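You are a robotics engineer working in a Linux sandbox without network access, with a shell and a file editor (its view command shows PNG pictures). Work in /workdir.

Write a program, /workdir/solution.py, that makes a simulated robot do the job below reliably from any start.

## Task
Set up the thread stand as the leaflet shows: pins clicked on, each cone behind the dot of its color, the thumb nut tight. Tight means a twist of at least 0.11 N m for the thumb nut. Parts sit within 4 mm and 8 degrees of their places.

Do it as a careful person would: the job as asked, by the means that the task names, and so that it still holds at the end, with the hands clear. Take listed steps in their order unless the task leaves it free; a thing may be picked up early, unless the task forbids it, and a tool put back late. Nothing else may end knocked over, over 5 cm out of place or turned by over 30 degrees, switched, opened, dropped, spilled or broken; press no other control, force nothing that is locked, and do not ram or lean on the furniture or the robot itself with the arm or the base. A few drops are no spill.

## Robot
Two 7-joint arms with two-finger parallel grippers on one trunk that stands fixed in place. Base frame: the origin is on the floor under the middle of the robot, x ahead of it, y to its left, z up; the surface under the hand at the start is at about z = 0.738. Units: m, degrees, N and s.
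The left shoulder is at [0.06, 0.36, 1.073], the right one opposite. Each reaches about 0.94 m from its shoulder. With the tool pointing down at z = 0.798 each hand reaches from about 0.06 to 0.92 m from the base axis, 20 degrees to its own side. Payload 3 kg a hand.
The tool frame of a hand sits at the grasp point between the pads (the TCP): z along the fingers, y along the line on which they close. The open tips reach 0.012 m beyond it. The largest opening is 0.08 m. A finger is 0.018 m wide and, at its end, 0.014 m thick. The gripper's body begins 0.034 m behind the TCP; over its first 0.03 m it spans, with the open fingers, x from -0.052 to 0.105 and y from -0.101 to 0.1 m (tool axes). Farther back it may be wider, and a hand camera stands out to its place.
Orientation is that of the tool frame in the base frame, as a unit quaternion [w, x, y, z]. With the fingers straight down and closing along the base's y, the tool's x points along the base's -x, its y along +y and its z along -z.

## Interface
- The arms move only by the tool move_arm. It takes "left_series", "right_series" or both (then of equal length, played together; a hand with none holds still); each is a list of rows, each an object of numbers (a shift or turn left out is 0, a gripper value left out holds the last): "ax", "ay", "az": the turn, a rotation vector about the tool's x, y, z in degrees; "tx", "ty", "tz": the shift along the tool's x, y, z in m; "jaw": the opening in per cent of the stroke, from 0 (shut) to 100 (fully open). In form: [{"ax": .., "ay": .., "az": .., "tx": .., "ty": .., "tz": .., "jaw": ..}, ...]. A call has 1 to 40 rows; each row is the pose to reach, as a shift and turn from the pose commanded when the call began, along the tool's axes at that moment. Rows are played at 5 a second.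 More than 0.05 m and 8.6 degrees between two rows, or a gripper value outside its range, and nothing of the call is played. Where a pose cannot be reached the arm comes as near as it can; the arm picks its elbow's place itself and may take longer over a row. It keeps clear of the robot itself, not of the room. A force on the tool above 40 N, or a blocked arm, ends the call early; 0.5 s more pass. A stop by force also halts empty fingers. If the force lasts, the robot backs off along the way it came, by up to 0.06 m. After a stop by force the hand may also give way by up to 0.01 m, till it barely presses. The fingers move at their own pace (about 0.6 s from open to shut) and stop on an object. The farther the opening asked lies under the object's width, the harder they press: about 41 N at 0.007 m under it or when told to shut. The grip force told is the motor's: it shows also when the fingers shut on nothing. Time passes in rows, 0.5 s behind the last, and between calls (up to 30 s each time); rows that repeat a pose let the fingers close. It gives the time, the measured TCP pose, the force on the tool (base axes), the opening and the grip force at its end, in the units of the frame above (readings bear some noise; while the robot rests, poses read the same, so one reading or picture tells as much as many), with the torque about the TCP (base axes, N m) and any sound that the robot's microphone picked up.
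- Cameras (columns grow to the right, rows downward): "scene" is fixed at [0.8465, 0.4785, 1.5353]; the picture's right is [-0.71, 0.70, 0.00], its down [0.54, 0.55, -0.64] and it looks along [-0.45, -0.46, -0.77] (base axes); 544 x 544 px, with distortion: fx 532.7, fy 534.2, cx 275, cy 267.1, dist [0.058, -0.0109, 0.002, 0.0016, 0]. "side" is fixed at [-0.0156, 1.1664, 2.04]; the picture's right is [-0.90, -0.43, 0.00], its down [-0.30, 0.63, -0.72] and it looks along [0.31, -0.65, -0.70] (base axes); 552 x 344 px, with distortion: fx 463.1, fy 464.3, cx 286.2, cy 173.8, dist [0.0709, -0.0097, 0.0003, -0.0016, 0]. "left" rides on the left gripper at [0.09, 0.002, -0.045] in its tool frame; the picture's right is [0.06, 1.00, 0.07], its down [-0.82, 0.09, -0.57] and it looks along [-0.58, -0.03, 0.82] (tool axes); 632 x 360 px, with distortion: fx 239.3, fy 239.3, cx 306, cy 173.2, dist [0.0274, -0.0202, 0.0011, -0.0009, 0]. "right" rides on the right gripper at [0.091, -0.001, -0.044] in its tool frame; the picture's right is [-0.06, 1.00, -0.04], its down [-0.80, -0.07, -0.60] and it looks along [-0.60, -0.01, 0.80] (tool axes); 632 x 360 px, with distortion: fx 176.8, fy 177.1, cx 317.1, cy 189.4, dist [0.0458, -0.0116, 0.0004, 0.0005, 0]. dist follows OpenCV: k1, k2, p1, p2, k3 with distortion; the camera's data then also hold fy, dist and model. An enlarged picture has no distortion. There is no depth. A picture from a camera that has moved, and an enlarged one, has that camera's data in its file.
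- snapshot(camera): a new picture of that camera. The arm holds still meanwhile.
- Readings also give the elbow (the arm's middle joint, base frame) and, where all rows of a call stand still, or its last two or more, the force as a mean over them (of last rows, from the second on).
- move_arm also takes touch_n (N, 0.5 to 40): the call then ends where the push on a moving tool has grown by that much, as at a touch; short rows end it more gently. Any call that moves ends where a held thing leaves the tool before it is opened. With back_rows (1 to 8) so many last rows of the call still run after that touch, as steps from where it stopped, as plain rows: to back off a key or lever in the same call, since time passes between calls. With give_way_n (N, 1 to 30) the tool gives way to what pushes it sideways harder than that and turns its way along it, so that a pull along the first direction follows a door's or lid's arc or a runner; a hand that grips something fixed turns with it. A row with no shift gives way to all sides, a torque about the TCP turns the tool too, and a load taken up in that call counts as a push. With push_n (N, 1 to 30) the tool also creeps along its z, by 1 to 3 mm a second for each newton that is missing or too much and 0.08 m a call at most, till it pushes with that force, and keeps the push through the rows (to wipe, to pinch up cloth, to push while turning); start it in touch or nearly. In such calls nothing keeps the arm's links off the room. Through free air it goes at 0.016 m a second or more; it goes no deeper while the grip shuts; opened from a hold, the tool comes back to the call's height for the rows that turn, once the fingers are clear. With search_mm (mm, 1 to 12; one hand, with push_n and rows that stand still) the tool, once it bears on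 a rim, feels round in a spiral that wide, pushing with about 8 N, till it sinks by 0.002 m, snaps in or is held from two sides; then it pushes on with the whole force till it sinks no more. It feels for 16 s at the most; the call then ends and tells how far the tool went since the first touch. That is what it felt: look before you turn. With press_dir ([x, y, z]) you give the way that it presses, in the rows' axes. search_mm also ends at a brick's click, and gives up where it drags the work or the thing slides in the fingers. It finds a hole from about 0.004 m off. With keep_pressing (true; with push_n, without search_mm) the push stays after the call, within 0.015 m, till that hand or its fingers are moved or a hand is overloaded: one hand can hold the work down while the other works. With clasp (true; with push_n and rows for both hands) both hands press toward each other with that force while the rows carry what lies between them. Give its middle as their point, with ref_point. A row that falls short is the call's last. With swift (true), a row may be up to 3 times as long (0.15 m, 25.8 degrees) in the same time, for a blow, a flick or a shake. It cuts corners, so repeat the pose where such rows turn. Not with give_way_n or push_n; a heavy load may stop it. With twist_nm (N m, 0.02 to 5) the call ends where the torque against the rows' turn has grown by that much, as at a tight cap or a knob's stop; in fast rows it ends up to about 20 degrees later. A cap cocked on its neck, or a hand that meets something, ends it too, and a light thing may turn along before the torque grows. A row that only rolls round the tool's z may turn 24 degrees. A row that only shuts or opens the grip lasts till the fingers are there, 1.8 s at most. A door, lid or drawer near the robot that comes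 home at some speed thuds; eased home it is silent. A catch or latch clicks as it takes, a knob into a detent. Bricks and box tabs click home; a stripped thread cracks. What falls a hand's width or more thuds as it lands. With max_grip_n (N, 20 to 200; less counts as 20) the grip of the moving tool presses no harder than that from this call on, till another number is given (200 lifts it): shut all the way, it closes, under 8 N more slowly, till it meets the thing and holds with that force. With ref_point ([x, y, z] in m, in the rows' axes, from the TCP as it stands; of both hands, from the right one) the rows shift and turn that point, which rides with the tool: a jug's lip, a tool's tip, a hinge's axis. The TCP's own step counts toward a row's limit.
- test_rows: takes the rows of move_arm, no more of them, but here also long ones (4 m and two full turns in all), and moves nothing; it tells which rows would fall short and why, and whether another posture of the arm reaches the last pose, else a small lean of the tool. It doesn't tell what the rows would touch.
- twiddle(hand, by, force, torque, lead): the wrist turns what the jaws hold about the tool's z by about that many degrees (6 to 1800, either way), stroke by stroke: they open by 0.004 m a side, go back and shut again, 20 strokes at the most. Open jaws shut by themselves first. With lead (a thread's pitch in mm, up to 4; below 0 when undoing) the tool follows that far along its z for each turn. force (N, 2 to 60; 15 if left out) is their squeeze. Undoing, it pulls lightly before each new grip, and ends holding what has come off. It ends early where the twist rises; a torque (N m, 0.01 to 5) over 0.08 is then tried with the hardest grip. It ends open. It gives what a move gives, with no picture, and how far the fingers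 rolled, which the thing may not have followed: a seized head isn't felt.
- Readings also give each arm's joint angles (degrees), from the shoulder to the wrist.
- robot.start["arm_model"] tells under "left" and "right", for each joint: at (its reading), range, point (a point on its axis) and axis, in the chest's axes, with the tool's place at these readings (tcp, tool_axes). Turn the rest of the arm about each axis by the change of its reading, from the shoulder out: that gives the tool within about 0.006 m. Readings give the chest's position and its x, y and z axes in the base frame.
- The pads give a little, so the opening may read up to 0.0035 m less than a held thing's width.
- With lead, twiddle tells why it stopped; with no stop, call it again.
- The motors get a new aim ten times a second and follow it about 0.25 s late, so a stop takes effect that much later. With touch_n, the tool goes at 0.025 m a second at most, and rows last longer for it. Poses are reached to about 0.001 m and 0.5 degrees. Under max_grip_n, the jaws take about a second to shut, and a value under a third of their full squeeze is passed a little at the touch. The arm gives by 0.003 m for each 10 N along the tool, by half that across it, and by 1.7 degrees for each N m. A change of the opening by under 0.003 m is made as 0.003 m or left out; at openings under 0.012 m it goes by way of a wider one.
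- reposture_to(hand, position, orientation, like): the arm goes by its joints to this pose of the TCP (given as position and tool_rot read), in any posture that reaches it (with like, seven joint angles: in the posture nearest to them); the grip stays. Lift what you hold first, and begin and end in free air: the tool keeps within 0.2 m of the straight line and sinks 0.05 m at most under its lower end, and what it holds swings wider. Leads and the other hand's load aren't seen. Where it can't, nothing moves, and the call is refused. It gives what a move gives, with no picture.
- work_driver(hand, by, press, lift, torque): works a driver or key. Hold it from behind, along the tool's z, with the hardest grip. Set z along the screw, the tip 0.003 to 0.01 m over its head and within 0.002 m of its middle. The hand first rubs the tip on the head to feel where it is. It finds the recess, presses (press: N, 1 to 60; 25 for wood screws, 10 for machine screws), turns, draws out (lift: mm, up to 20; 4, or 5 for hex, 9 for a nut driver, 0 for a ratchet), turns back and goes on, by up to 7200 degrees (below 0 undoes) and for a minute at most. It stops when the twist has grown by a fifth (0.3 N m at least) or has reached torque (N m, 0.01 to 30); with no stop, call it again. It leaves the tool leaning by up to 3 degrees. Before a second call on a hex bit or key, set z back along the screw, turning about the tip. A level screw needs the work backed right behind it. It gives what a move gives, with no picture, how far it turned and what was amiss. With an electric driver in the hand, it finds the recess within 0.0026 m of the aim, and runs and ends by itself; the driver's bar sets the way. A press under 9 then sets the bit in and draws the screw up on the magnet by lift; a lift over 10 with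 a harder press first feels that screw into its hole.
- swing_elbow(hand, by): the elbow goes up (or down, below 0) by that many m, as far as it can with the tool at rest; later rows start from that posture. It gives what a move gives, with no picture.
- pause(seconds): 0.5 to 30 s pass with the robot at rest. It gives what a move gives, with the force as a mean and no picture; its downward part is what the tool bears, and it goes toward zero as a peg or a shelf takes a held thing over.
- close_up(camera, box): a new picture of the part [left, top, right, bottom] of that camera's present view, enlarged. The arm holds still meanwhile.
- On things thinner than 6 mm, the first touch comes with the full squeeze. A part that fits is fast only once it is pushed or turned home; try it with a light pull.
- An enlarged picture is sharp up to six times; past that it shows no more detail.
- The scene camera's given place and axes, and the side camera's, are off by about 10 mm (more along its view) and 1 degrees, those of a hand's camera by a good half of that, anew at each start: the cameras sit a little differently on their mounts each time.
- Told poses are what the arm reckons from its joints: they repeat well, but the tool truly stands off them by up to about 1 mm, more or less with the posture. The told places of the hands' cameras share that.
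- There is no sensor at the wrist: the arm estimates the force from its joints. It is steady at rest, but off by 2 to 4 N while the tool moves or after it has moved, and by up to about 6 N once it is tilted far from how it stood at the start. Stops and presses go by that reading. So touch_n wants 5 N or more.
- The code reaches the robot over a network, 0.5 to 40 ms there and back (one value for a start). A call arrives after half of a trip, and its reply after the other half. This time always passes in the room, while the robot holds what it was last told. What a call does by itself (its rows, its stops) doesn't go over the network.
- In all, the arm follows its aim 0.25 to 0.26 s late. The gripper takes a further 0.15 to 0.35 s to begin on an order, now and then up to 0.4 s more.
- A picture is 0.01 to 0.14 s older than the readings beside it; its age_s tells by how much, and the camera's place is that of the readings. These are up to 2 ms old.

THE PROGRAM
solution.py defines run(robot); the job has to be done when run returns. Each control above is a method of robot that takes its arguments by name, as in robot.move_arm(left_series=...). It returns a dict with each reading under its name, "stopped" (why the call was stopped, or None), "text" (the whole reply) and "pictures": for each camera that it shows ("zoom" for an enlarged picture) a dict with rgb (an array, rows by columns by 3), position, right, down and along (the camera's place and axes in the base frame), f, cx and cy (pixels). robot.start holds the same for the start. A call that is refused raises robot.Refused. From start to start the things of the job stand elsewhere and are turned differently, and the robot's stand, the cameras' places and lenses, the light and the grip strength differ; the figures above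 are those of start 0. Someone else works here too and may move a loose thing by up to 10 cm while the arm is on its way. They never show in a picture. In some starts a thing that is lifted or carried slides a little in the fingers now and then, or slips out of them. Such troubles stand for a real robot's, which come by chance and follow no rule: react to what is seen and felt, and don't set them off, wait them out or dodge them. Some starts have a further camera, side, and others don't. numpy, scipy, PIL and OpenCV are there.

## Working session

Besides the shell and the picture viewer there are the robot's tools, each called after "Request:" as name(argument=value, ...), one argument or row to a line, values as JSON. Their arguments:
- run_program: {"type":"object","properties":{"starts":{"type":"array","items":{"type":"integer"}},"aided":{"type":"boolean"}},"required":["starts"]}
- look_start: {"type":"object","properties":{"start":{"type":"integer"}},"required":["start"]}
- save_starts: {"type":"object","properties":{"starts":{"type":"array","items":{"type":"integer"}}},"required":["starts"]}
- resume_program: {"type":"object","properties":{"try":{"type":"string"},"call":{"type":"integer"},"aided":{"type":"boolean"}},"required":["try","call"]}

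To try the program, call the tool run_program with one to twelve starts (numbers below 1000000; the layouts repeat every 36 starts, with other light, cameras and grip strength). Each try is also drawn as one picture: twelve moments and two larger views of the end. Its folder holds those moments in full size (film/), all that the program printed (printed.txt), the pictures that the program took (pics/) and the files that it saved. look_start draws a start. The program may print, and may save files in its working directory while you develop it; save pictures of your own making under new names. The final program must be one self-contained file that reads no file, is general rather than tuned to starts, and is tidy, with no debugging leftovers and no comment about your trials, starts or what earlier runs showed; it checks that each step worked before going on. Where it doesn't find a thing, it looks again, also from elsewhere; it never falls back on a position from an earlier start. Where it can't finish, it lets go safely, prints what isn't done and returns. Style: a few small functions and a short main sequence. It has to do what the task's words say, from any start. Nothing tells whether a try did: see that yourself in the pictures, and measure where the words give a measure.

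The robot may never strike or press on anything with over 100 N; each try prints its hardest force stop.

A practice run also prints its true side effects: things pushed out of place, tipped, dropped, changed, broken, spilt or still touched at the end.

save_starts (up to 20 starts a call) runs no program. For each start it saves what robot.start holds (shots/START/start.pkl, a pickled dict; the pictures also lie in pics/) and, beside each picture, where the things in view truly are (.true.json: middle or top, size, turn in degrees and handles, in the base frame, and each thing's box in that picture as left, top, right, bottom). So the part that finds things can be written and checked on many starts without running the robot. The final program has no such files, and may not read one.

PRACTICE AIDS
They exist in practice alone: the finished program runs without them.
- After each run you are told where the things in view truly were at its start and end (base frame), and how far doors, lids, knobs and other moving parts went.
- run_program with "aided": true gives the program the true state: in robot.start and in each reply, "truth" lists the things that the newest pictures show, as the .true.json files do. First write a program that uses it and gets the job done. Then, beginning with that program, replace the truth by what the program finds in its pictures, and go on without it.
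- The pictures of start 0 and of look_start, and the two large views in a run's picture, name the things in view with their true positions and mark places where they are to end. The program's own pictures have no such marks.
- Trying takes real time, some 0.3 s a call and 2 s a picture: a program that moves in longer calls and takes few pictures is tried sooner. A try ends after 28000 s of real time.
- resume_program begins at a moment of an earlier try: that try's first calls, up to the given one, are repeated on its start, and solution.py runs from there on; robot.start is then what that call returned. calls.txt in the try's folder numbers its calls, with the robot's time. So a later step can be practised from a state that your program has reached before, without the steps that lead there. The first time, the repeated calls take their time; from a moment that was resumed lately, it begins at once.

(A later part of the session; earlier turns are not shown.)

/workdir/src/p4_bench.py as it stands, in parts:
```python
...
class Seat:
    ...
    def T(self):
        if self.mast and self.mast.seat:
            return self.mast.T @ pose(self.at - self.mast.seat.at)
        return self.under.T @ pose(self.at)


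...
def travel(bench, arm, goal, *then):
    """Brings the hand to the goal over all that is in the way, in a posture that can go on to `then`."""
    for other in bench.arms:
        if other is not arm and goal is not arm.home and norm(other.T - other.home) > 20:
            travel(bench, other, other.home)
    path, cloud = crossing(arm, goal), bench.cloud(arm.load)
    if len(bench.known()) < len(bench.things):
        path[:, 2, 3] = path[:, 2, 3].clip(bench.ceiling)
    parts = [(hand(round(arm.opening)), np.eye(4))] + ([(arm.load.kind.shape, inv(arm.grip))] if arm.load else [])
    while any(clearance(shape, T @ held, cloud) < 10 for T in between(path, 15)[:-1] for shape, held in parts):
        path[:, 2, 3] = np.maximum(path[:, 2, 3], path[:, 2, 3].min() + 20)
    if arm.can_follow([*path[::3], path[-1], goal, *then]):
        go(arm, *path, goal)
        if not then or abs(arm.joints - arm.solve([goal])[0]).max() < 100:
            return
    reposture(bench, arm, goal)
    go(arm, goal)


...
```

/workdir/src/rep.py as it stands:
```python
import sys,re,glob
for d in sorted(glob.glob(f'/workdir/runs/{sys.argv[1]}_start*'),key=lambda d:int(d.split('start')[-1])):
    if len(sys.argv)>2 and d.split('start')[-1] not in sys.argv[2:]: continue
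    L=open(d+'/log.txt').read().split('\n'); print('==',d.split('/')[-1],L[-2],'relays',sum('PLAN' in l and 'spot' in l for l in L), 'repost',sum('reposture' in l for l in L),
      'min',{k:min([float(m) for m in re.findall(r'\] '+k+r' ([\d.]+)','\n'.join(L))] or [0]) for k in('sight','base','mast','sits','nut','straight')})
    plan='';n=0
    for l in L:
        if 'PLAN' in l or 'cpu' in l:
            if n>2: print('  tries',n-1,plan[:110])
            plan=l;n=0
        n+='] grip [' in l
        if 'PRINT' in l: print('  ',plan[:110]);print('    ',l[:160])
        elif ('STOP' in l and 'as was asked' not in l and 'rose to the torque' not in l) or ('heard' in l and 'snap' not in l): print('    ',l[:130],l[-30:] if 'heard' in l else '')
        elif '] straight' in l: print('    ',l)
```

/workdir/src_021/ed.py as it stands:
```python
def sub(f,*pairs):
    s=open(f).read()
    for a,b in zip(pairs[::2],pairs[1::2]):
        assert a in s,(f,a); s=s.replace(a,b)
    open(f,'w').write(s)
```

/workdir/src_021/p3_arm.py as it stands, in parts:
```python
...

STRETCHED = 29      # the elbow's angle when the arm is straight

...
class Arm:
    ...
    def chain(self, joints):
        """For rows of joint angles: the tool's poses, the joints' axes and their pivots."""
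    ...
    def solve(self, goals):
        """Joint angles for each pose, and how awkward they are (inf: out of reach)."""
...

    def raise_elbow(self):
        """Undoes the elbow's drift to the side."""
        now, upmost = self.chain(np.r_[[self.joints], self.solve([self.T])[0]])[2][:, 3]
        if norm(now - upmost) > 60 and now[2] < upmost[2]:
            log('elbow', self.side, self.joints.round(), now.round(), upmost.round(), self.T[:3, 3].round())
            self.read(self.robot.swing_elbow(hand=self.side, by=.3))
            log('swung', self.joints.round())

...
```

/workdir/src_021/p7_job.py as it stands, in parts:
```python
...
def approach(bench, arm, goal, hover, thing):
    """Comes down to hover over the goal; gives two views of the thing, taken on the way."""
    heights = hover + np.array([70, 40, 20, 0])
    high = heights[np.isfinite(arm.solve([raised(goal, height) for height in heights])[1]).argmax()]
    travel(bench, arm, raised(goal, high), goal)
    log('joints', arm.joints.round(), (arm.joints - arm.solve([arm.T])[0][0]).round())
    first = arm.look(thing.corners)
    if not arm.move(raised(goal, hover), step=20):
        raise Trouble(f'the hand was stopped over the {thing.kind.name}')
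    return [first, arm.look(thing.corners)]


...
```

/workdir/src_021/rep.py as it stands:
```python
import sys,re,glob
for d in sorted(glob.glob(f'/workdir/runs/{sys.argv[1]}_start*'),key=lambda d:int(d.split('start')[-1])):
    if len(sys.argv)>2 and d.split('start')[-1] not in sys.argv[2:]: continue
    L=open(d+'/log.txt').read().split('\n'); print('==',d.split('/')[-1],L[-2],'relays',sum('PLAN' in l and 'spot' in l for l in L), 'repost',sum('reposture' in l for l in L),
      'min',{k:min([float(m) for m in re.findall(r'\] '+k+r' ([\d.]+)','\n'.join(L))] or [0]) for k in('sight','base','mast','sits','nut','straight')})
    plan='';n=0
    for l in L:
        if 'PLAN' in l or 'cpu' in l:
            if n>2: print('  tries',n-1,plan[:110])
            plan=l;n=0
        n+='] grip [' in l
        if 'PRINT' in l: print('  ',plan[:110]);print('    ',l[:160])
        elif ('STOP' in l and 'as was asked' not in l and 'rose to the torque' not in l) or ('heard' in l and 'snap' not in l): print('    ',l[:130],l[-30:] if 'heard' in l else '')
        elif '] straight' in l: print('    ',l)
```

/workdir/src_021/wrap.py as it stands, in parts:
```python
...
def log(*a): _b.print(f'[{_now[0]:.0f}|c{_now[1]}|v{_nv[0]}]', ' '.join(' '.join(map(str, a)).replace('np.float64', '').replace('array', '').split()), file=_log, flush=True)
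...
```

Request:
run_program(
  starts=[0,3,9,11,14,15,17,18,21,22],
  aided=true,
)

```text
start 0: the program ran to its end; ended at 1007 s after 568 calls; force stops 0; side effects: none; picture: runs/022_start0/film.png
truly, at the start (base frame, m): thread stand base middle [0.466, 0.098, 0.765], turned -89.0 degrees; cone holder middle [0.59, -0.263, 0.764], turned -81.0 degrees; red thread cone middle [0.381, 0.372, 0.783], turned -141.0 degrees; cone holder middle [0.383, -0.242, 0.764], turned 102.0 degrees; blue thread cone middle [0.527, 0.306, 0.783], turned 96.0 degrees; cone holder middle [0.454, -0.17, 0.764], turned 141.0 degrees; yellow thread cone middle [0.432, 0.271, 0.783], turned 132.0 degrees; cone holder middle [0.528, -0.231, 0.764], turned 2.0 degrees; black thread cone middle [0.457, 0.379, 0.783], turned -83.0 degrees; lower mast middle [0.594, -0.136, 0.801], turned -89.0 degrees; upper mast middle [0.595, -0.216, 0.809], turned -89.0 degrees; thread guide bar middle [0.591, 0.101, 0.758], turned 82.0 degrees; spool pin middle [0.337, 0.193, 0.754], turned 57.0 degrees; spool pin middle [0.338, 0.106, 0.785], turned 150.0 degrees; spool pin middle [0.338, 0.023, 0.785], turned 128.0 degrees; spool pin middle [0.365, -0.045, 0.785], turned 74.0 degrees
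truly, at the end (base frame, m): thread stand base middle [0.466, 0.098, 0.765], turned -89.0 degrees; cone holder middle [0.446, 0.197, 0.795], turned -52.0 degrees; red thread cone middle [0.446, 0.196, 0.819], turned -82.0 degrees; cone holder middle [0.447, 0.13, 0.795], turned -19.0 degrees; blue thread cone middle [0.449, 0.13, 0.819], turned -39.0 degrees; cone holder middle [0.45, -0.001, 0.795], turned 155.0 degrees; yellow thread cone middle [0.45, 0.065, 0.819], turned 12.0 degrees; cone holder middle [0.449, 0.065, 0.795], turned 46.0 degrees; black thread cone middle [0.451, -0.001, 0.819], turned 112.0 degrees; lower mast middle [0.51, 0.099, 0.82], turned 0.0 degrees; upper mast middle [0.51, 0.099, 0.918], turned -87.0 degrees; thread guide bar middle [0.51, 0.099, 0.965], turned 89.0 degrees; spool pin middle [0.446, 0.197, 0.803], turned 16.0 degrees; spool pin middle [0.448, 0.131, 0.803], turned 163.0 degrees; spool pin middle [0.45, -0.001, 0.803], turned 174.0 degrees; spool pin middle [0.449, 0.065, 0.803], turned 136.0 degrees

start 3: the program ran to its end; ended at 1211 s after 678 calls; force stops 0; side effects: none; picture: runs/022_start3/film.png
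truly, at the start (base frame, m): thread stand base middle [0.655, -0.004, 0.766], turned -136.0 degrees; cone holder middle [0.676, -0.159, 0.765], turned -173.0 degrees; red thread cone middle [0.944, 0.258, 0.785], turned -117.0 degrees; cone holder middle [0.42, -0.054, 0.765], turned -79.0 degrees; blue thread cone middle [0.862, 0.312, 0.785], turned 162.0 degrees; cone holder middle [0.466, -0.155, 0.765], turned -119.0 degrees; yellow thread cone middle [0.9, 0.127, 0.785], turned 178.0 degrees; cone holder middle [0.541, -0.311, 0.762], turned -123.0 degrees; black thread cone middle [0.849, 0.19, 0.785], turned 81.0 degrees; lower mast middle [0.559, -0.236, 0.802], turned 134.0 degrees; upper mast middle [0.619, -0.184, 0.81], turned -39.0 degrees; thread guide bar middle [0.776, -0.036, 0.759], turned 50.0 degrees; spool pin middle [0.684, 0.216, 0.786], turned -38.0 degrees; spool pin middle [0.627, 0.18, 0.786], turned 96.0 degrees; spool pin middle [0.586, 0.103, 0.786], turned 136.0 degrees; spool pin middle [0.477, 0.002, 0.755], turned 16.0 degrees
truly, at the end (base frame, m): thread stand base middle [0.655, -0.004, 0.766], turned -136.0 degrees; cone holder middle [0.571, -0.061, 0.796], turned -144.0 degrees; red thread cone middle [0.713, 0.077, 0.82], turned 107.0 degrees; cone holder middle [0.619, -0.015, 0.796], turned 70.0 degrees; blue thread cone middle [0.666, 0.032, 0.82], turned 133.0 degrees; cone holder middle [0.666, 0.032, 0.796], turned 63.0 degrees; yellow thread cone middle [0.619, -0.015, 0.82], turned 88.0 degrees; cone holder middle [0.713, 0.078, 0.797], turned 8.0 degrees; black thread cone middle [0.572, -0.06, 0.82], turned 97.0 degrees; lower mast middle [0.686, -0.036, 0.821], turned -137.0 degrees; upper mast middle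 [0.685, -0.036, 0.919], turned 135.0 degrees; thread guide bar middle [0.685, -0.036, 0.966], turned 43.0 degrees; spool pin middle [0.619, -0.015, 0.805], turned -53.0 degrees; spool pin middle [0.666, 0.031, 0.804], turned -53.0 degrees; spool pin middle [0.713, 0.078, 0.805], turned 49.0 degrees; spool pin middle [0.572, -0.061, 0.804], turned 119.0 degrees
the hand met something at the cone; looking again

start 9: the program ran to its end; ended at 1097 s after 632 calls; force stops 0; side effects: none; picture: runs/022_start9/film.png
truly, at the start (base frame, m): thread stand base middle [0.481, 0.533, 0.759], turned -89.0 degrees; cone holder middle [0.368, 0.186, 0.755], turned 149.0 degrees; red thread cone middle [0.433, 0.764, 0.777], turned 48.0 degrees; cone holder middle [0.447, 0.331, 0.758], turned 97.0 degrees; blue thread cone middle [0.561, 0.748, 0.777], turned 35.0 degrees; cone holder middle [0.405, 0.297, 0.758], turned 39.0 degrees; yellow thread cone middle [0.509, 0.861, 0.777], turned -175.0 degrees; cone holder middle [0.64, 0.199, 0.756], turned -16.0 degrees; black thread cone middle [0.368, 0.839, 0.777], turned 77.0 degrees; lower mast middle [0.615, 0.335, 0.795], turned -88.0 degrees; upper mast middle [0.618, 0.256, 0.803], turned -79.0 degrees; thread guide bar middle [0.624, 0.528, 0.752], turned -77.0 degrees; spool pin middle [0.363, 0.676, 0.748], turned 4.0 degrees; spool pin middle [0.362, 0.602, 0.748], turned 137.0 degrees; spool pin middle [0.356, 0.495, 0.748], turned -48.0 degrees; spool pin middle [0.36, 0.425, 0.779], turned -95.0 degrees
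truly, at the end (base frame, m): thread stand base middle [0.482, 0.533, 0.759], turned -89.0 degrees; cone holder middle [0.464, 0.433, 0.789], turned -147.0 degrees; red thread cone middle [0.462, 0.632, 0.812], turned -117.0 degrees; cone holder middle [0.462, 0.631, 0.789], turned 123.0 degrees; blue thread cone middle [0.464, 0.564, 0.812], turned 155.0 degrees; cone holder middle [0.463, 0.565, 0.789], turned 99.0 degrees; yellow thread cone middle [0.464, 0.5, 0.813], turned -86.0 degrees; cone holder middle [0.464, 0.499, 0.789], turned -46.0 degrees; black thread cone middle [0.464, 0.432, 0.812], turned -27.0 degrees; lower mast middle [0.526, 0.533, 0.814], turned 1.0 degrees; upper mast middle [0.526, 0.533, 0.912], turned 1.0 degrees; thread guide bar middle [0.526, 0.533, 0.959], turned 89.0 degrees; spool pin middle [0.464, 0.499, 0.797], turned -1.0 degrees; spool pin middle [0.465, 0.433, 0.797], turned -15.0 degrees; spool pin middle [0.463, 0.565, 0.797], turned 15.0 degrees; spool pin middle [0.463, 0.631, 0.797], turned -82.0 degrees
the fingers missed the thumb nut; looking again

start 11: the program ran to its end; ended at 1159 s after 653 calls; force stops 0; side effects: none; picture: runs/022_start11/film.png
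truly, at the start (base frame, m): thread stand base middle [0.576, -0.025, 0.774], turned 92.0 degrees; cone holder middle [0.451, -0.204, 0.773], turned -172.0 degrees; red thread cone middle [0.587, 0.27, 0.792], turned -145.0 degrees; cone holder middle [0.427, -0.26, 0.773], turned -65.0 degrees; blue thread cone middle [0.529, 0.378, 0.792], turned -2.0 degrees; cone holder middle [0.588, -0.261, 0.773], turned 8.0 degrees; yellow thread cone middle [0.656, 0.282, 0.792], turned -99.0 degrees; cone holder middle [0.501, -0.198, 0.773], turned -28.0 degrees; black thread cone middle [0.614, 0.355, 0.792], turned -13.0 degrees; lower mast middle [0.692, -0.246, 0.81], turned -174.0 degrees; upper mast middle [0.697, -0.166, 0.818], turned 86.0 degrees; thread guide bar middle [0.722, 0.042, 0.767], turned 81.0 degrees; spool pin middle [0.463, 0.223, 0.763], turned 133.0 degrees; spool pin middle [0.475, 0.142, 0.763], turned -30.0 degrees; spool pin middle [0.458, 0.066, 0.763], turned -12.0 degrees; spool pin middle [0.446, -0.097, 0.763], turned 4.0 degrees
truly, at the end (base frame, m): thread stand base middle [0.576, -0.025, 0.774], turned 92.0 degrees; cone holder middle [0.598, -0.123, 0.804], turned -172.0 degrees; red thread cone middle [0.598, -0.124, 0.828], turned -159.0 degrees; cone holder middle [0.59, 0.074, 0.804], turned -140.0 degrees; blue thread cone middle [0.595, -0.057, 0.828], turned -92.0 degrees; cone holder middle [0.595, -0.057, 0.804], turned 67.0 degrees; yellow thread cone middle [0.592, 0.008, 0.827], turned -100.0 degrees; cone holder middle [0.592, 0.008, 0.804], turned 122.0 degrees; black thread cone middle [0.59, 0.074, 0.827], turned -12.0 degrees; lower mast middle [0.532, -0.027, 0.829], turned 178.0 degrees; upper mast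 middle [0.532, -0.027, 0.927], turned -179.0 degrees; thread guide bar middle [0.532, -0.027, 0.974], turned 90.0 degrees; spool pin middle [0.59, 0.074, 0.812], turned 77.0 degrees; spool pin middle [0.595, -0.057, 0.812], turned 47.0 degrees; spool pin middle [0.592, 0.008, 0.812], turned 17.0 degrees; spool pin middle [0.598, -0.123, 0.812], turned -120.0 degrees

start 14: the program ran to its end; ended at 1226 s after 674 calls; force stops 0; side effects: none; picture: runs/022_start14/film.png
truly, at the start (base frame, m): thread stand base middle [0.558, 0.114, 0.773], turned -103.0 degrees; cone holder middle [0.502, -0.091, 0.772], turned 161.0 degrees; red thread cone middle [0.632, 0.285, 0.792], turned 115.0 degrees; cone holder middle [0.488, -0.25, 0.772], turned -162.0 degrees; blue thread cone middle [0.581, 0.405, 0.792], turned 177.0 degrees; cone holder middle [0.632, -0.093, 0.772], turned -123.0 degrees; yellow thread cone middle [0.523, 0.308, 0.792], turned -167.0 degrees; cone holder middle [0.556, -0.129, 0.772], turned 19.0 degrees; black thread cone middle [0.494, 0.366, 0.792], turned 77.0 degrees; lower mast middle [0.711, -0.122, 0.809], turned -98.0 degrees; upper mast middle [0.714, -0.202, 0.817], turned -95.0 degrees; thread guide bar middle [0.708, 0.098, 0.766], turned -88.0 degrees; spool pin middle [0.439, 0.263, 0.763], turned 38.0 degrees; spool pin middle [0.449, 0.162, 0.763], turned -89.0 degrees; spool pin middle [0.432, 0.098, 0.763], turned 108.0 degrees; spool pin middle [0.452, -0.055, 0.763], turned 37.0 degrees
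truly, at the end (base frame, m): thread stand base middle [0.558, 0.113, 0.773], turned -103.0 degrees; cone holder middle [0.548, 0.149, 0.804], turned -19.0 degrees; red thread cone middle [0.563, 0.214, 0.827], turned 145.0 degrees; cone holder middle [0.563, 0.214, 0.803], turned 78.0 degrees; blue thread cone middle [0.548, 0.148, 0.827], turned -108.0 degrees; cone holder middle [0.519, 0.021, 0.803], turned 24.0 degrees; yellow thread cone middle [0.533, 0.084, 0.827], turned 43.0 degrees; cone holder middle [0.533, 0.085, 0.804], turned -102.0 degrees; black thread cone middle [0.519, 0.021, 0.827], turned -177.0 degrees; lower mast middle [0.601, 0.104, 0.828], turned 164.0 degrees; upper mast middle [0.601, 0.104, 0.926], turned -103.0 degrees; thread guide bar middle [0.601, 0.104, 0.973], turned -105.0 degrees; spool pin middle [0.563, 0.214, 0.812], turned 77.0 degrees; spool pin middle [0.548, 0.149, 0.812], turned -11.0 degrees; spool pin middle [0.519, 0.021, 0.811], turned -13.0 degrees; spool pin middle [0.533, 0.085, 0.812], turned -14.0 degrees
it found no way there; nothing moved; looking again

start 15: the program ran to its end; ended at 1073 s after 627 calls; force stops 0; side effects: none; picture: runs/022_start15/film.png
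truly, at the start (base frame, m): thread stand base middle [0.562, 0.041, 0.776], turned -67.0 degrees; cone holder middle [0.521, -0.164, 0.775], turned 72.0 degrees; red thread cone middle [0.445, 0.283, 0.794], turned -127.0 degrees; cone holder middle [0.651, -0.259, 0.775], turned -48.0 degrees; blue thread cone middle [0.35, 0.239, 0.794], turned -19.0 degrees; cone holder middle [0.592, -0.162, 0.775], turned -119.0 degrees; yellow thread cone middle [0.518, 0.262, 0.794], turned -16.0 degrees; cone holder middle [0.688, -0.112, 0.775], turned -58.0 degrees; black thread cone middle [0.397, 0.196, 0.794], turned 113.0 degrees; lower mast middle [0.807, -0.081, 0.812], turned 44.0 degrees; upper mast middle [0.851, -0.147, 0.82], turned 115.0 degrees; thread guide bar middle [0.692, 0.086, 0.769], turned 136.0 degrees; spool pin middle [0.418, 0.026, 0.796], turned 163.0 degrees; spool pin middle [0.448, -0.001, 0.796], turned -85.0 degrees; spool pin middle [0.494, -0.055, 0.796], turned -137.0 degrees; spool pin middle [0.52, -0.112, 0.796], turned 86.0 degrees
truly, at the end (base frame, m): thread stand base middle [0.562, 0.041, 0.776], turned -67.0 degrees; cone holder middle [0.507, 0.126, 0.806], turned -168.0 degrees; red thread cone middle [0.507, 0.126, 0.83], turned 143.0 degrees; cone holder middle [0.558, 0.003, 0.806], turned -19.0 degrees; blue thread cone middle [0.532, 0.066, 0.83], turned -95.0 degrees; cone holder middle [0.532, 0.065, 0.806], turned -108.0 degrees; yellow thread cone middle [0.558, 0.003, 0.829], turned -61.0 degrees; cone holder middle [0.584, -0.057, 0.806], turned -163.0 degrees; black thread cone middle [0.584, -0.057, 0.829], turned 83.0 degrees; lower mast middle [0.603, 0.058, 0.831], turned 110.0 degrees; upper mast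 middle [0.603, 0.058, 0.929], turned -156.0 degrees; thread guide bar middle [0.603, 0.058, 0.976], turned 110.0 degrees; spool pin middle [0.507, 0.126, 0.814], turned -179.0 degrees; spool pin middle [0.584, -0.057, 0.814], turned -147.0 degrees; spool pin middle [0.558, 0.004, 0.814], turned -154.0 degrees; spool pin middle [0.533, 0.065, 0.814], turned -168.0 degrees
the holder has been moved; looking again

start 17: the program ran to its end; ended at 1141 s after 657 calls; force stops 0; side effects: none; picture: runs/022_start17/film.png
truly, at the start (base frame, m): thread stand base middle [0.702, 0.091, 0.762], turned -136.0 degrees; cone holder middle [0.487, 0.007, 0.761], turned -48.0 degrees; red thread cone middle [0.845, 0.225, 0.78], turned 53.0 degrees; cone holder middle [0.393, -0.07, 0.761], turned 6.0 degrees; blue thread cone middle [0.764, 0.412, 0.78], turned -151.0 degrees; cone holder middle [0.432, 0.027, 0.759], turned 70.0 degrees; yellow thread cone middle [0.863, 0.359, 0.78], turned -76.0 degrees; cone holder middle [0.472, -0.144, 0.761], turned -75.0 degrees; black thread cone middle [0.783, 0.284, 0.78], turned 16.0 degrees; lower mast middle [0.678, -0.151, 0.798], turned 58.0 degrees; upper mast middle [0.65, -0.193, 0.805], turned 30.0 degrees; thread guide bar middle [0.788, 0.018, 0.755], turned -126.0 degrees; spool pin middle [0.619, 0.25, 0.751], turned -72.0 degrees; spool pin middle [0.591, 0.206, 0.782], turned -30.0 degrees; spool pin middle [0.545, 0.127, 0.751], turned 132.0 degrees; spool pin middle [0.509, 0.068, 0.751], turned -173.0 degrees
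truly, at the end (base frame, m): thread stand base middle [0.703, 0.091, 0.762], turned -136.0 degrees; cone holder middle [0.618, 0.036, 0.792], turned 178.0 degrees; red thread cone middle [0.761, 0.172, 0.815], turned 113.0 degrees; cone holder middle [0.666, 0.081, 0.792], turned -84.0 degrees; blue thread cone middle [0.713, 0.126, 0.815], turned 180.0 degrees; cone holder middle [0.762, 0.172, 0.792], turned -53.0 degrees; yellow thread cone middle [0.666, 0.081, 0.816], turned -32.0 degrees; cone holder middle [0.714, 0.127, 0.792], turned -30.0 degrees; black thread cone middle [0.618, 0.036, 0.815], turned 91.0 degrees; lower mast middle [0.733, 0.059, 0.817], turned -50.0 degrees; upper mast middle [0.733, 0.059, 0.915], turned -137.0 degrees; thread guide bar middle [0.733, 0.059, 0.962], turned -138.0 degrees; spool pin middle [0.666, 0.081, 0.8], turned 105.0 degrees; spool pin middle [0.618, 0.036, 0.8], turned -159.0 degrees; spool pin middle [0.714, 0.127, 0.8], turned 119.0 degrees; spool pin middle [0.762, 0.172, 0.8], turned 116.0 degrees
the cone has been moved; looking again

start 18: the program ran to its end; ended at 1216 s after 703 calls; force stops 0; side effects: none; picture: runs/022_start18/film.png
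truly, at the start (base frame, m): thread stand base middle [0.669, 0.091, 0.763], turned -103.0 degrees; cone holder middle [0.686, -0.256, 0.762], turned 13.0 degrees; red thread cone middle [0.77, 0.367, 0.781], turned 113.0 degrees; cone holder middle [0.467, -0.221, 0.762], turned -111.0 degrees; blue thread cone middle [0.651, 0.372, 0.781], turned -38.0 degrees; cone holder middle [0.621, -0.082, 0.762], turned 89.0 degrees; yellow thread cone middle [0.761, 0.269, 0.781], turned 13.0 degrees; cone holder middle [0.689, -0.122, 0.762], turned 15.0 degrees; black thread cone middle [0.66, 0.286, 0.781], turned 30.0 degrees; lower mast middle [0.745, -0.156, 0.799], turned 178.0 degrees; upper mast middle [0.729, -0.234, 0.806], turned -92.0 degrees; thread guide bar middle [0.78, 0.037, 0.753], turned -87.0 degrees; spool pin middle [0.577, 0.258, 0.752], turned -22.0 degrees; spool pin middle [0.56, 0.127, 0.752], turned 36.0 degrees; spool pin middle [0.511, 0.065, 0.783], turned -140.0 degrees; spool pin middle [0.532, -0.002, 0.783], turned -125.0 degrees
truly, at the end (base frame, m): thread stand base middle [0.669, 0.091, 0.763], turned -103.0 degrees; cone holder middle [0.673, 0.192, 0.793], turned 60.0 degrees; red thread cone middle [0.672, 0.191, 0.816], turned -67.0 degrees; cone holder middle [0.644, 0.062, 0.793], turned -170.0 degrees; blue thread cone middle [0.659, 0.128, 0.816], turned 51.0 degrees; cone holder middle [0.629, -0.002, 0.792], turned 74.0 degrees; yellow thread cone middle [0.644, 0.061, 0.816], turned -62.0 degrees; cone holder middle [0.658, 0.127, 0.793], turned -135.0 degrees; black thread cone middle [0.629, -0.002, 0.816], turned -179.0 degrees; lower mast middle [0.712, 0.081, 0.818], turned 165.0 degrees; upper mast middle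 [0.712, 0.081, 0.915], turned -10.0 degrees; thread guide bar middle [0.712, 0.081, 0.963], turned -105.0 degrees; spool pin middle [0.644, 0.062, 0.801], turned 123.0 degrees; spool pin middle [0.659, 0.127, 0.801], turned 138.0 degrees; spool pin middle [0.673, 0.191, 0.801], turned 55.0 degrees; spool pin middle [0.63, -0.002, 0.801], turned 117.0 degrees
the right hand was stopped on its way; looking again

start 21: the program ran to its end; ended at 1138 s after 644 calls; force stops 0; side effects: none; picture: runs/022_start21/film.png
truly, at the start (base frame, m): thread stand base middle [0.686, -0.047, 0.766], turned 57.0 degrees; cone holder middle [0.54, -0.292, 0.765], turned 179.0 degrees; red thread cone middle [0.835, 0.291, 0.784], turned 32.0 degrees; cone holder middle [0.416, -0.141, 0.765], turned -105.0 degrees; blue thread cone middle [0.809, 0.163, 0.784], turned 145.0 degrees; cone holder middle [0.53, -0.091, 0.765], turned 71.0 degrees; yellow thread cone middle [0.884, 0.212, 0.784], turned -24.0 degrees; cone holder middle [0.43, -0.216, 0.765], turned -21.0 degrees; black thread cone middle [0.889, 0.117, 0.784], turned -84.0 degrees; lower mast middle [0.672, -0.257, 0.802], turned 62.0 degrees; upper mast middle [0.622, -0.32, 0.81], turned 132.0 degrees; thread guide bar middle [0.8, -0.085, 0.759], turned 56.0 degrees; spool pin middle [0.704, 0.174, 0.755], turned 136.0 degrees; spool pin middle [0.642, 0.117, 0.786], turned 62.0 degrees; spool pin middle [0.624, 0.055, 0.755], turned -2.0 degrees; spool pin middle [0.555, -0.034, 0.786], turned -123.0 degrees
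truly, at the end (base frame, m): thread stand base middle [0.687, -0.047, 0.766], turned 57.0 degrees; cone holder middle [0.647, -0.139, 0.796], turned 150.0 degrees; red thread cone middle [0.646, -0.139, 0.819], turned -89.0 degrees; cone holder middle [0.72, -0.029, 0.796], turned 30.0 degrees; blue thread cone middle [0.684, -0.084, 0.819], turned 146.0 degrees; cone holder middle [0.683, -0.085, 0.796], turned -50.0 degrees; yellow thread cone middle [0.72, -0.03, 0.819], turned -95.0 degrees; cone holder middle [0.756, 0.025, 0.796], turned 144.0 degrees; black thread cone middle [0.757, 0.025, 0.819], turned -159.0 degrees; lower mast middle [0.65, -0.023, 0.821], turned 145.0 degrees; upper mast middle [0.65, -0.024, 0.919], turned -122.0 degrees; thread guide bar middle [0.65, -0.024, 0.966], turned 54.0 degrees; spool pin middle [0.756, 0.025, 0.804], turned 101.0 degrees; spool pin middle [0.72, -0.03, 0.804], turned 49.0 degrees; spool pin middle [0.683, -0.085, 0.804], turned 92.0 degrees; spool pin middle [0.647, -0.14, 0.804], turned -125.0 degrees
the left hand was stopped on its way; looking again

start 22: the program ran to its end; ended at 1223 s after 691 calls; force stops 0; side effects: none; picture: runs/022_start22/film.png
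truly, at the start (base frame, m): thread stand base middle [0.682, 0.095, 0.777], turned -132.0 degrees; cone holder middle [0.475, 0.015, 0.776], turned -114.0 degrees; red thread cone middle [0.895, 0.315, 0.795], turned 100.0 degrees; cone holder middle [0.349, -0.021, 0.776], turned -92.0 degrees; blue thread cone middle [0.893, 0.185, 0.795], turned 17.0 degrees; cone holder middle [0.583, -0.239, 0.774], turned -33.0 degrees; yellow thread cone middle [0.789, 0.283, 0.795], turned -98.0 degrees; cone holder middle [0.407, -0.077, 0.776], turned -103.0 degrees; black thread cone middle [0.838, 0.371, 0.795], turned 155.0 degrees; lower mast middle [0.607, -0.142, 0.813], turned -135.0 degrees; upper mast middle [0.55, -0.199, 0.82], turned -145.0 degrees; thread guide bar middle [0.777, 0.01, 0.77], turned 40.0 degrees; spool pin middle [0.715, 0.332, 0.766], turned 25.0 degrees; spool pin middle [0.669, 0.281, 0.766], turned 19.0 degrees; spool pin middle [0.538, 0.163, 0.797], turned -48.0 degrees; spool pin middle [0.511, 0.125, 0.797], turned 14.0 degrees
truly, at the end (base frame, m): thread stand base middle [0.682, 0.095, 0.777], turned -132.0 degrees; cone holder middle [0.736, 0.18, 0.807], turned 94.0 degrees; red thread cone middle [0.735, 0.18, 0.83], turned 115.0 degrees; cone holder middle [0.602, 0.034, 0.807], turned 131.0 degrees; blue thread cone middle [0.691, 0.131, 0.83], turned -73.0 degrees; cone holder middle [0.691, 0.131, 0.807], turned -108.0 degrees; yellow thread cone middle [0.647, 0.082, 0.83], turned 53.0 degrees; cone holder middle [0.647, 0.082, 0.807], turned 107.0 degrees; black thread cone middle [0.602, 0.034, 0.83], turned 80.0 degrees; lower mast middle [0.715, 0.065, 0.832], turned -44.0 degrees; upper mast middle [0.714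, 0.064, 0.929], turned -42.0 degrees; thread guide bar middle [0.714, 0.065, 0.977], turned 46.0 degrees; spool pin middle [0.736, 0.18, 0.815], turned 92.0 degrees; spool pin middle [0.691, 0.131, 0.815], turned 108.0 degrees; spool pin middle [0.602, 0.034, 0.815], turned 115.0 degrees; spool pin middle [0.647, 0.082, 0.815], turned -154.0 degrees
the holder has been moved; looking again
```

```bash
cd /workdir/src && python rep.py 022 | cut -c1-230
```

```text
== 022_start0 [1007|c568|v196] cpu 97 relays 1 repost 0 min {'sight': 0.66, 'base': 0.53, 'mast': 0.64, 'sits': 0.74, 'nut': 0.76, 'straight': 0.82}
     [1001|c564|v196] straight 0.82 [ 0. -0.2 -2.6]
== 022_start3 [1211|c678|v231] cpu 138 relays 1 repost 0 min {'sight': 0.66, 'base': 0.5, 'mast': 0.5, 'sits': 0.75, 'nut': 0.66, 'straight': 0.76}
  tries 2 [274|c193|v80] PLAN pin [627. 179. 787.] left lean -0 grip [-0. -0. 62.] open 19 cost 3 -> [-33 -18 0]
   [695|c445|v151] PLAN cone [943. 257. 785.] left lean 45 grip [ 0. 0. 60.] open 49 cost 7 -> [-99 -18 17]
     [706|c452|v153] PRINT the hand met something at the cone; looking again
     [1205|c674|v231] straight 0.76 [ 0. -0.1 -1.7]
== 022_start9 [1098|c632|v229] cpu 107 relays 4 repost 0 min {'sight': 0.52, 'base': 0.36, 'mast': 0.53, 'sits': 0.52, 'nut': 0.67, 'straight': 0.6}
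   [197|c143|v64] PLAN thumb nut [531. 277. 746.] left lean -0 grip [ 0. 0. 15.] open 38 cost 7 -> ('spot', ([505
     [217|c152|v66] PRINT the fingers missed the thumb nut; looking again
  tries 2 [771|c523|v196] PLAN upper mast [619. 255. 802.] left lean -0 grip [ 0. 0. 96.] open 28 cost 3 -> [ 0 44 92]
     [1092|c628|v229] straight 0.6 [-0. 0.1 -2.4]
== 022_start11 [1159|c653|v217] cpu 95 relays 4 repost 1 min {'sight': 0.61, 'base': 0.52, 'mast': 0.54, 'sits': 0.71, 'nut': 0.69, 'straight': 0.74}
     [1153|c649|v217] straight 0.74 [ 0. -0.2 -2.4]
== 022_start14 [1226|c673|v236] cpu 118 relays 3 repost 2 min {'sight': 0.62, 'base': 0.54, 'mast': 0.6, 'sits': 0.71, 'nut': 0.63, 'straight': 0.72}
  tries 2 [141|c132|v66] PLAN pin [431. 97. 763.] left lean -52 grip [-7.5 0. 49.2] open 19 cost 15 -> [ 99 -18 0]
   [342|c236|v95] PLAN pin [439. 262. 762.] right lean -97 grip [-3.1 -0. 29.6] open 19 cost 18 -> ('spot', ([434
     [367|c246|v95] PRINT it found no way there; nothing moved; looking again
     [1219|c668|v236] straight 0.72 [ 0. 0.1 -2. ]
== 022_start15 [1073|c627|v224] cpu 109 relays 0 repost 0 min {'sight': 0.06, 'base': 0.54, 'mast': 0.68, 'sits': 0.69, 'nut': 0.61, 'straight': 0.75}
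  tries 2 [208|c157|v73] PLAN pin [448. -0. 796.] right lean -0 grip [ 0. 0. 62.] open 19 cost 3 -> [ 99 -18 0]
   [408|c291|v109] PLAN holder [ 592. -161. 776.] right lean -0 grip [ 0. 0. 32.] open 33 cost 4 -> [-33 -18 13]
     [414|c297|v111] PRINT the holder has been moved; looking again
     [1066|c622|v224] straight 0.75 [-0. 0. -2.6]
== 022_start17 [1141|c657|v232] cpu 110 relays 1 repost 0 min {'sight': 0.17, 'base': 0.45, 'mast': 0.59, 'sits': 0.58, 'nut': 0.65, 'straight': 0.74}
  tries 2 [219|c162|v73] PLAN pin [620. 250. 752.] left lean -60 grip [-10. 0. 60.5] open 19 cost 9 -> [ 33 -18 0]
  tries 2 [265|c192|v81] PLAN pin [546. 128. 751.] left lean -60 grip [-9.5 -0.1 60.9] open 19 cost 9 -> [-33 -18 0]
   [563|c382|v138] PLAN cone [763. 411. 781.] left lean -0 grip [ 0. 0. 60.] open 49 cost 3 -> [-33 -18 17]
     [570|c388|v140] PRINT the cone has been moved; looking again
     [1134|c653|v232] straight 0.74 [-0. -0. -1.9]
== 022_start18 [1216|c703|v247] cpu 122 relays 3 repost 1 min {'sight': 0.59, 'base': 0.45, 'mast': 0.63, 'sits': 0.55, 'nut': 0.75, 'straight': 0.69}
     [502|c347|v125] move_arm STOP stopped in row 13 (right hand): the held thing left the tool; the commanded pose is now the measured e measured one ['heard: thud']
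   [480|c334|v122] PLAN holder [ 466. -220. 762.] right lean -0 grip [-0. 0. 32.] open 33 cost 5 -> [ 33 -18 13]
     [502|c347|v125] PRINT the right hand was stopped on its way; looking again
  tries 3 [554|c407|v157] PLAN holder [542. -97. 762.] right lean -0 grip [-0. 0. 32.] open 33 cost 4 -> [ 33 -18 13]
     [1210|c699|v247] straight 0.69 [-0. 0.1 -2.7]
== 022_start21 [1138|c644|v231] cpu 116 relays 2 repost 0 min {'sight': 0.63, 'base': 0.54, 'mast': 0.64, 'sits': 0.68, 'nut': 0.73, 'straight': 0.67}
     [366|c253|v97] move_arm STOP stopped in row 16 (left hand): the held thing left the tool; the commanded pose is now the measured o 
   [342|c240|v94] PLAN pin [624. 55. 755.] left lean -97 grip [-7. -0. 61.1] open 19 cost 17 -> ('spot', ([693., 
     [366|c253|v97] PRINT the left hand was stopped on its way; looking again
     [1132|c639|v231] straight 0.67 [-0. -0.1 -2.6]
== 022_start22 [1223|c691|v238] cpu 139 relays 2 repost 0 min {'sight': 0.03, 'base': 0.55, 'mast': 0.66, 'sits': 0.75, 'nut': 0.65, 'straight': 0.78}
   [427|c292|v108] PLAN holder [475. 15. 776.] left lean -0 grip [ 0. 0. 32.] open 33 cost 4 -> [ 99 -18 13]
     [436|c298|v110] PRINT the holder has been moved; looking again
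  tries 2 [842|c552|v198] PLAN lower mast [ 607. -142. 813.] right lean -0 grip [ 0. 0. 92.] open 31 cost 4 -> [ 0 44 2]
     [1216|c686|v238] straight 0.78 [ 0. -0.1 -1.5]
```

```bash
cd /workdir/src && cat lg.sh moves.py; ./lg.sh 022_start3 445 460 200; python moves.py 022_start3 'red thread cone'; ./lg.sh 022_start9 143 156 200; grep 'PLAN thumb' ../runs/022_start9/log.txt | cut -c1-150; ./lg.sh 022_start14 236 250 260; grep PLAN ../runs/022_start14/log.txt | cut -c1-150 | head -9
```

```text
#!/bin/bash
awk -v a=$2 -v b=$3 -F'[][|]' '{c=substr($3,2)+0} c>=a && c<=b' /workdir/runs/$1/log.txt | sed 's/the force on the tool changed by as much as was asked.*/touch/' | grep -v "STOP.*touch$" | cut -c1-${4:-170}
from off import *
run=sys.argv[1]; names=sys.argv[2:] or ['base','bar','upper','lower']; last={}
for v in views(run,[]):
    for t in v.truth or []:
        if any(n in t['name'] for n in names):
            p=np.r_[np.array(t['centre'])*1000,t['yaw']]
            if t['name'] not in last or abs(p-last[t['name']][0]).max()>1.5: print(f"v{last.get(t['name'],(0,0))[1]}-{v.n} t{v.time:.0f}",t['name'],p); last[t['name']]=[p,v.n]
            last[t['name']][1]=v.n
[695|c445|v151] sits 0.88 [-0.2 0. 0.4] [ 0. 0. -0.]
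[695|c445|v151] PLAN cone [943. 257. 785.] left lean 45 grip [ 0. 0. 60.] open 49 cost 7 -> [-99 -18 17]
[702|c448|v151] joints [ 7. 60. -2. 63. -13. 12. -163.] [ 0. 0. -0. 0. 1. -0. -1.]
[704|c451|v153] sight 0.85 [ 0.1 -0.1 -0.2] [-0. 0. 0.] over floor -0.1
[706|c452|v153] lower [ 0.5 0.2 21.2] [-2.5 -0.5 -0.2]
[706|c452|v153] PRINT the hand met something at the cone; looking again
[706|c452|v153] None
v0-0 t6 red thread cone [ 944.  258.  785. -117.]
v152-153 t724 red thread cone [ 885.  266.  785. -118.]
v186-187 t818 red thread cone [ 885.  267.  840. -118.]
v187-188 t826 red thread cone [713.  78. 977. 108.]
v188-189 t828 red thread cone [713.  78. 908. 108.]
v190-191 t838 red thread cone [713.  77. 820. 107.]
[197|c143|v64] sits 0.72 [0.2 0. 0.2] [ 0. 0. -0.]
[197|c143|v64] PLAN thumb nut [531. 277. 746.] left lean -0 grip [ 0. 0. 15.] open 38 cost 7 -> ('spot', ([505., 233., 738.]))
[210|c147|v64] joints [ -1. 8. 10. 142. -3. 30. 26.] [ 6. -0. -6. -0. 2. -0. -1.]
[211|c150|v66] sight 0.81 [ 1. 1.2 -0.3] [ 0. -0. 0.] over floor -0.8
[215|c151|v66] lower [-0.4 -0.6 0.3] [0.8 0.1 0.3]
[217|c152|v66] PRINT the fingers missed the thumb nut; looking again
[217|c152|v66] None
[197|c143|v64] PLAN thumb nut [531. 277. 746.] left lean -0 grip [ 0. 0. 15.] open 38 cost 7 -> ('spot', ([505., 233., 738.]))
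[263|c209|v98] PLAN thumb nut [541. 353. 744.] left lean -0 grip [ 0. 0. 15.] open 38 cost 9 -> ('spot', ([506., 233., 738.]))
[853|c581|v215] PLAN thumb nut [506. 233. 745.] left lean -0 grip [ 0. 0. 15.] open 38 cost 4 -> [ 0 44 208]
[342|c236|v95] sits 0.8 [-0. 0.2 -0.2] [0. 0. 0.]
[342|c236|v95] PLAN pin [439. 262. 762.] right lean -97 grip [-3.1 -0. 29.6] open 19 cost 18 -> ('spot', ([434., 107., 768.]))
[357|c240|v95] elbow left [-20. -38. 13. 120. 8. 97. -9.] [ -56. 298. 1372.] [ -61. 365. 1376.] [ 399. 360. 1293.]
[358|c241|v95] swung [-20. -38. 13. 120. 8. 97. -9.]
[364|c244|v95] elbow right [-92. -49. 142. 82. 33. 60. 4.] [ 123. -81. 1232.] [ 242. -153. 1248.] [431. 256. 892.]
[366|c245|v95] swung [-103. -44. 157. 84. 19. 56. 11.]
[366|c245|v95] reposture [-103. -44. 157. 84. 19. 56. 11.]
[367|c246|v95] PRINT it found no way there; nothing moved; looking again
[367|c246|v95] None
[141|c132|v66] PLAN pin [431. 97. 763.] left lean -52 grip [-7.5 0. 49.2] open 19 cost 15 -> [ 99 -18 0]
[224|c163|v74] PLAN pin [450. 161. 763.] left lean -60 grip [-9.8 0. 60.8] open 19 cost 10 -> [-33 -18 0]
[264|c188|v81] PLAN pin [452. -55. 763.] left lean -97 grip [-7.2 0. 61.1] open 19 cost 17 -> ('spot', ([469., 215., 768.]))
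[305|c211|v88] PLAN pin [451. 180. 762.] left lean -60 grip [-9.8 0. 60.8] open 19 cost 10 -> [ 33 -18 0]
[342|c236|v95] PLAN pin [439. 262. 762.] right lean -97 grip [-3.1 -0. 29.6] open 19 cost 18 -> ('spot', ([434., 107., 768.]))
[427|c309|v127] PLAN pin [439. 262. 762.] left lean -85 grip [-4.6 -0. 29.4] open 19 cost 19 -> ('spot', ([434., 106., 768.]))
[472|c331|v134] PLAN pin [423. 144. 762.] left lean -52 grip [-9.6 0. 60.8] open 19 cost 10 -> [-99 -18 0]
[510|c357|v141] PLAN holder [632. -93. 773.] right lean -0 grip [-0. 0. 32.] open 33 cost 4 -> [ 99 -18 13]
[562|c386|v148] PLAN holder [ 556. -129. 772.] right lean -0 grip [ 0. 0. 32.] open 33 cost 4 -> [ 33 -18 13]
```

```bash
cd /workdir/src && python - <<'E'
from ed import sub
sub('p3_arm.py','''    def raise_elbow(self):
        """Undoes the elbow's drift to the side."""
        now, upmost = self.chain(np.r_[[self.joints], self.solve([self.T])[0]])[2][:, 3]
        if norm(now - upmost) > 60 and now[2] < upmost[2]:
            log('elbow', self.side, self.joints.round(), now.round(), upmost.round(), self.T[:3, 3].round())
''','''    def drift(self, joint):
        """How far the joint stands from its place in the planned posture."""
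        now, planned = self.chain(np.r_[[self.joints], self.solve([self.T])[0]])[2][:, joint]
        return now - planned

    def raise_elbow(self):
        drift = self.drift(ELBOW)
        if norm(drift) > 60 and drift[2] < 0:
            log('elbow', self.side, self.joints.round(), drift.round(), self.T[:3, 3].round())
''',"STRETCHED = 29      # the elbow's angle when the arm is straight","ELBOW, WRIST = 3, 4\nSTRETCHED = 29      # the elbow's angle when the arm is straight")
sub('p4_bench.py',"abs(arm.joints - arm.solve([goal])[0]).max() < 100","norm(arm.drift(WRIST)) < 50")
sub('p7_job.py',"(arm.joints - arm.solve([arm.T])[0][0]).round())","(arm.joints - arm.solve([arm.T])[0][0]).round(), 'drift', round(norm(arm.drift(WRIST))))")
E
../build.sh wrap.py
```

```text
(no output)
```

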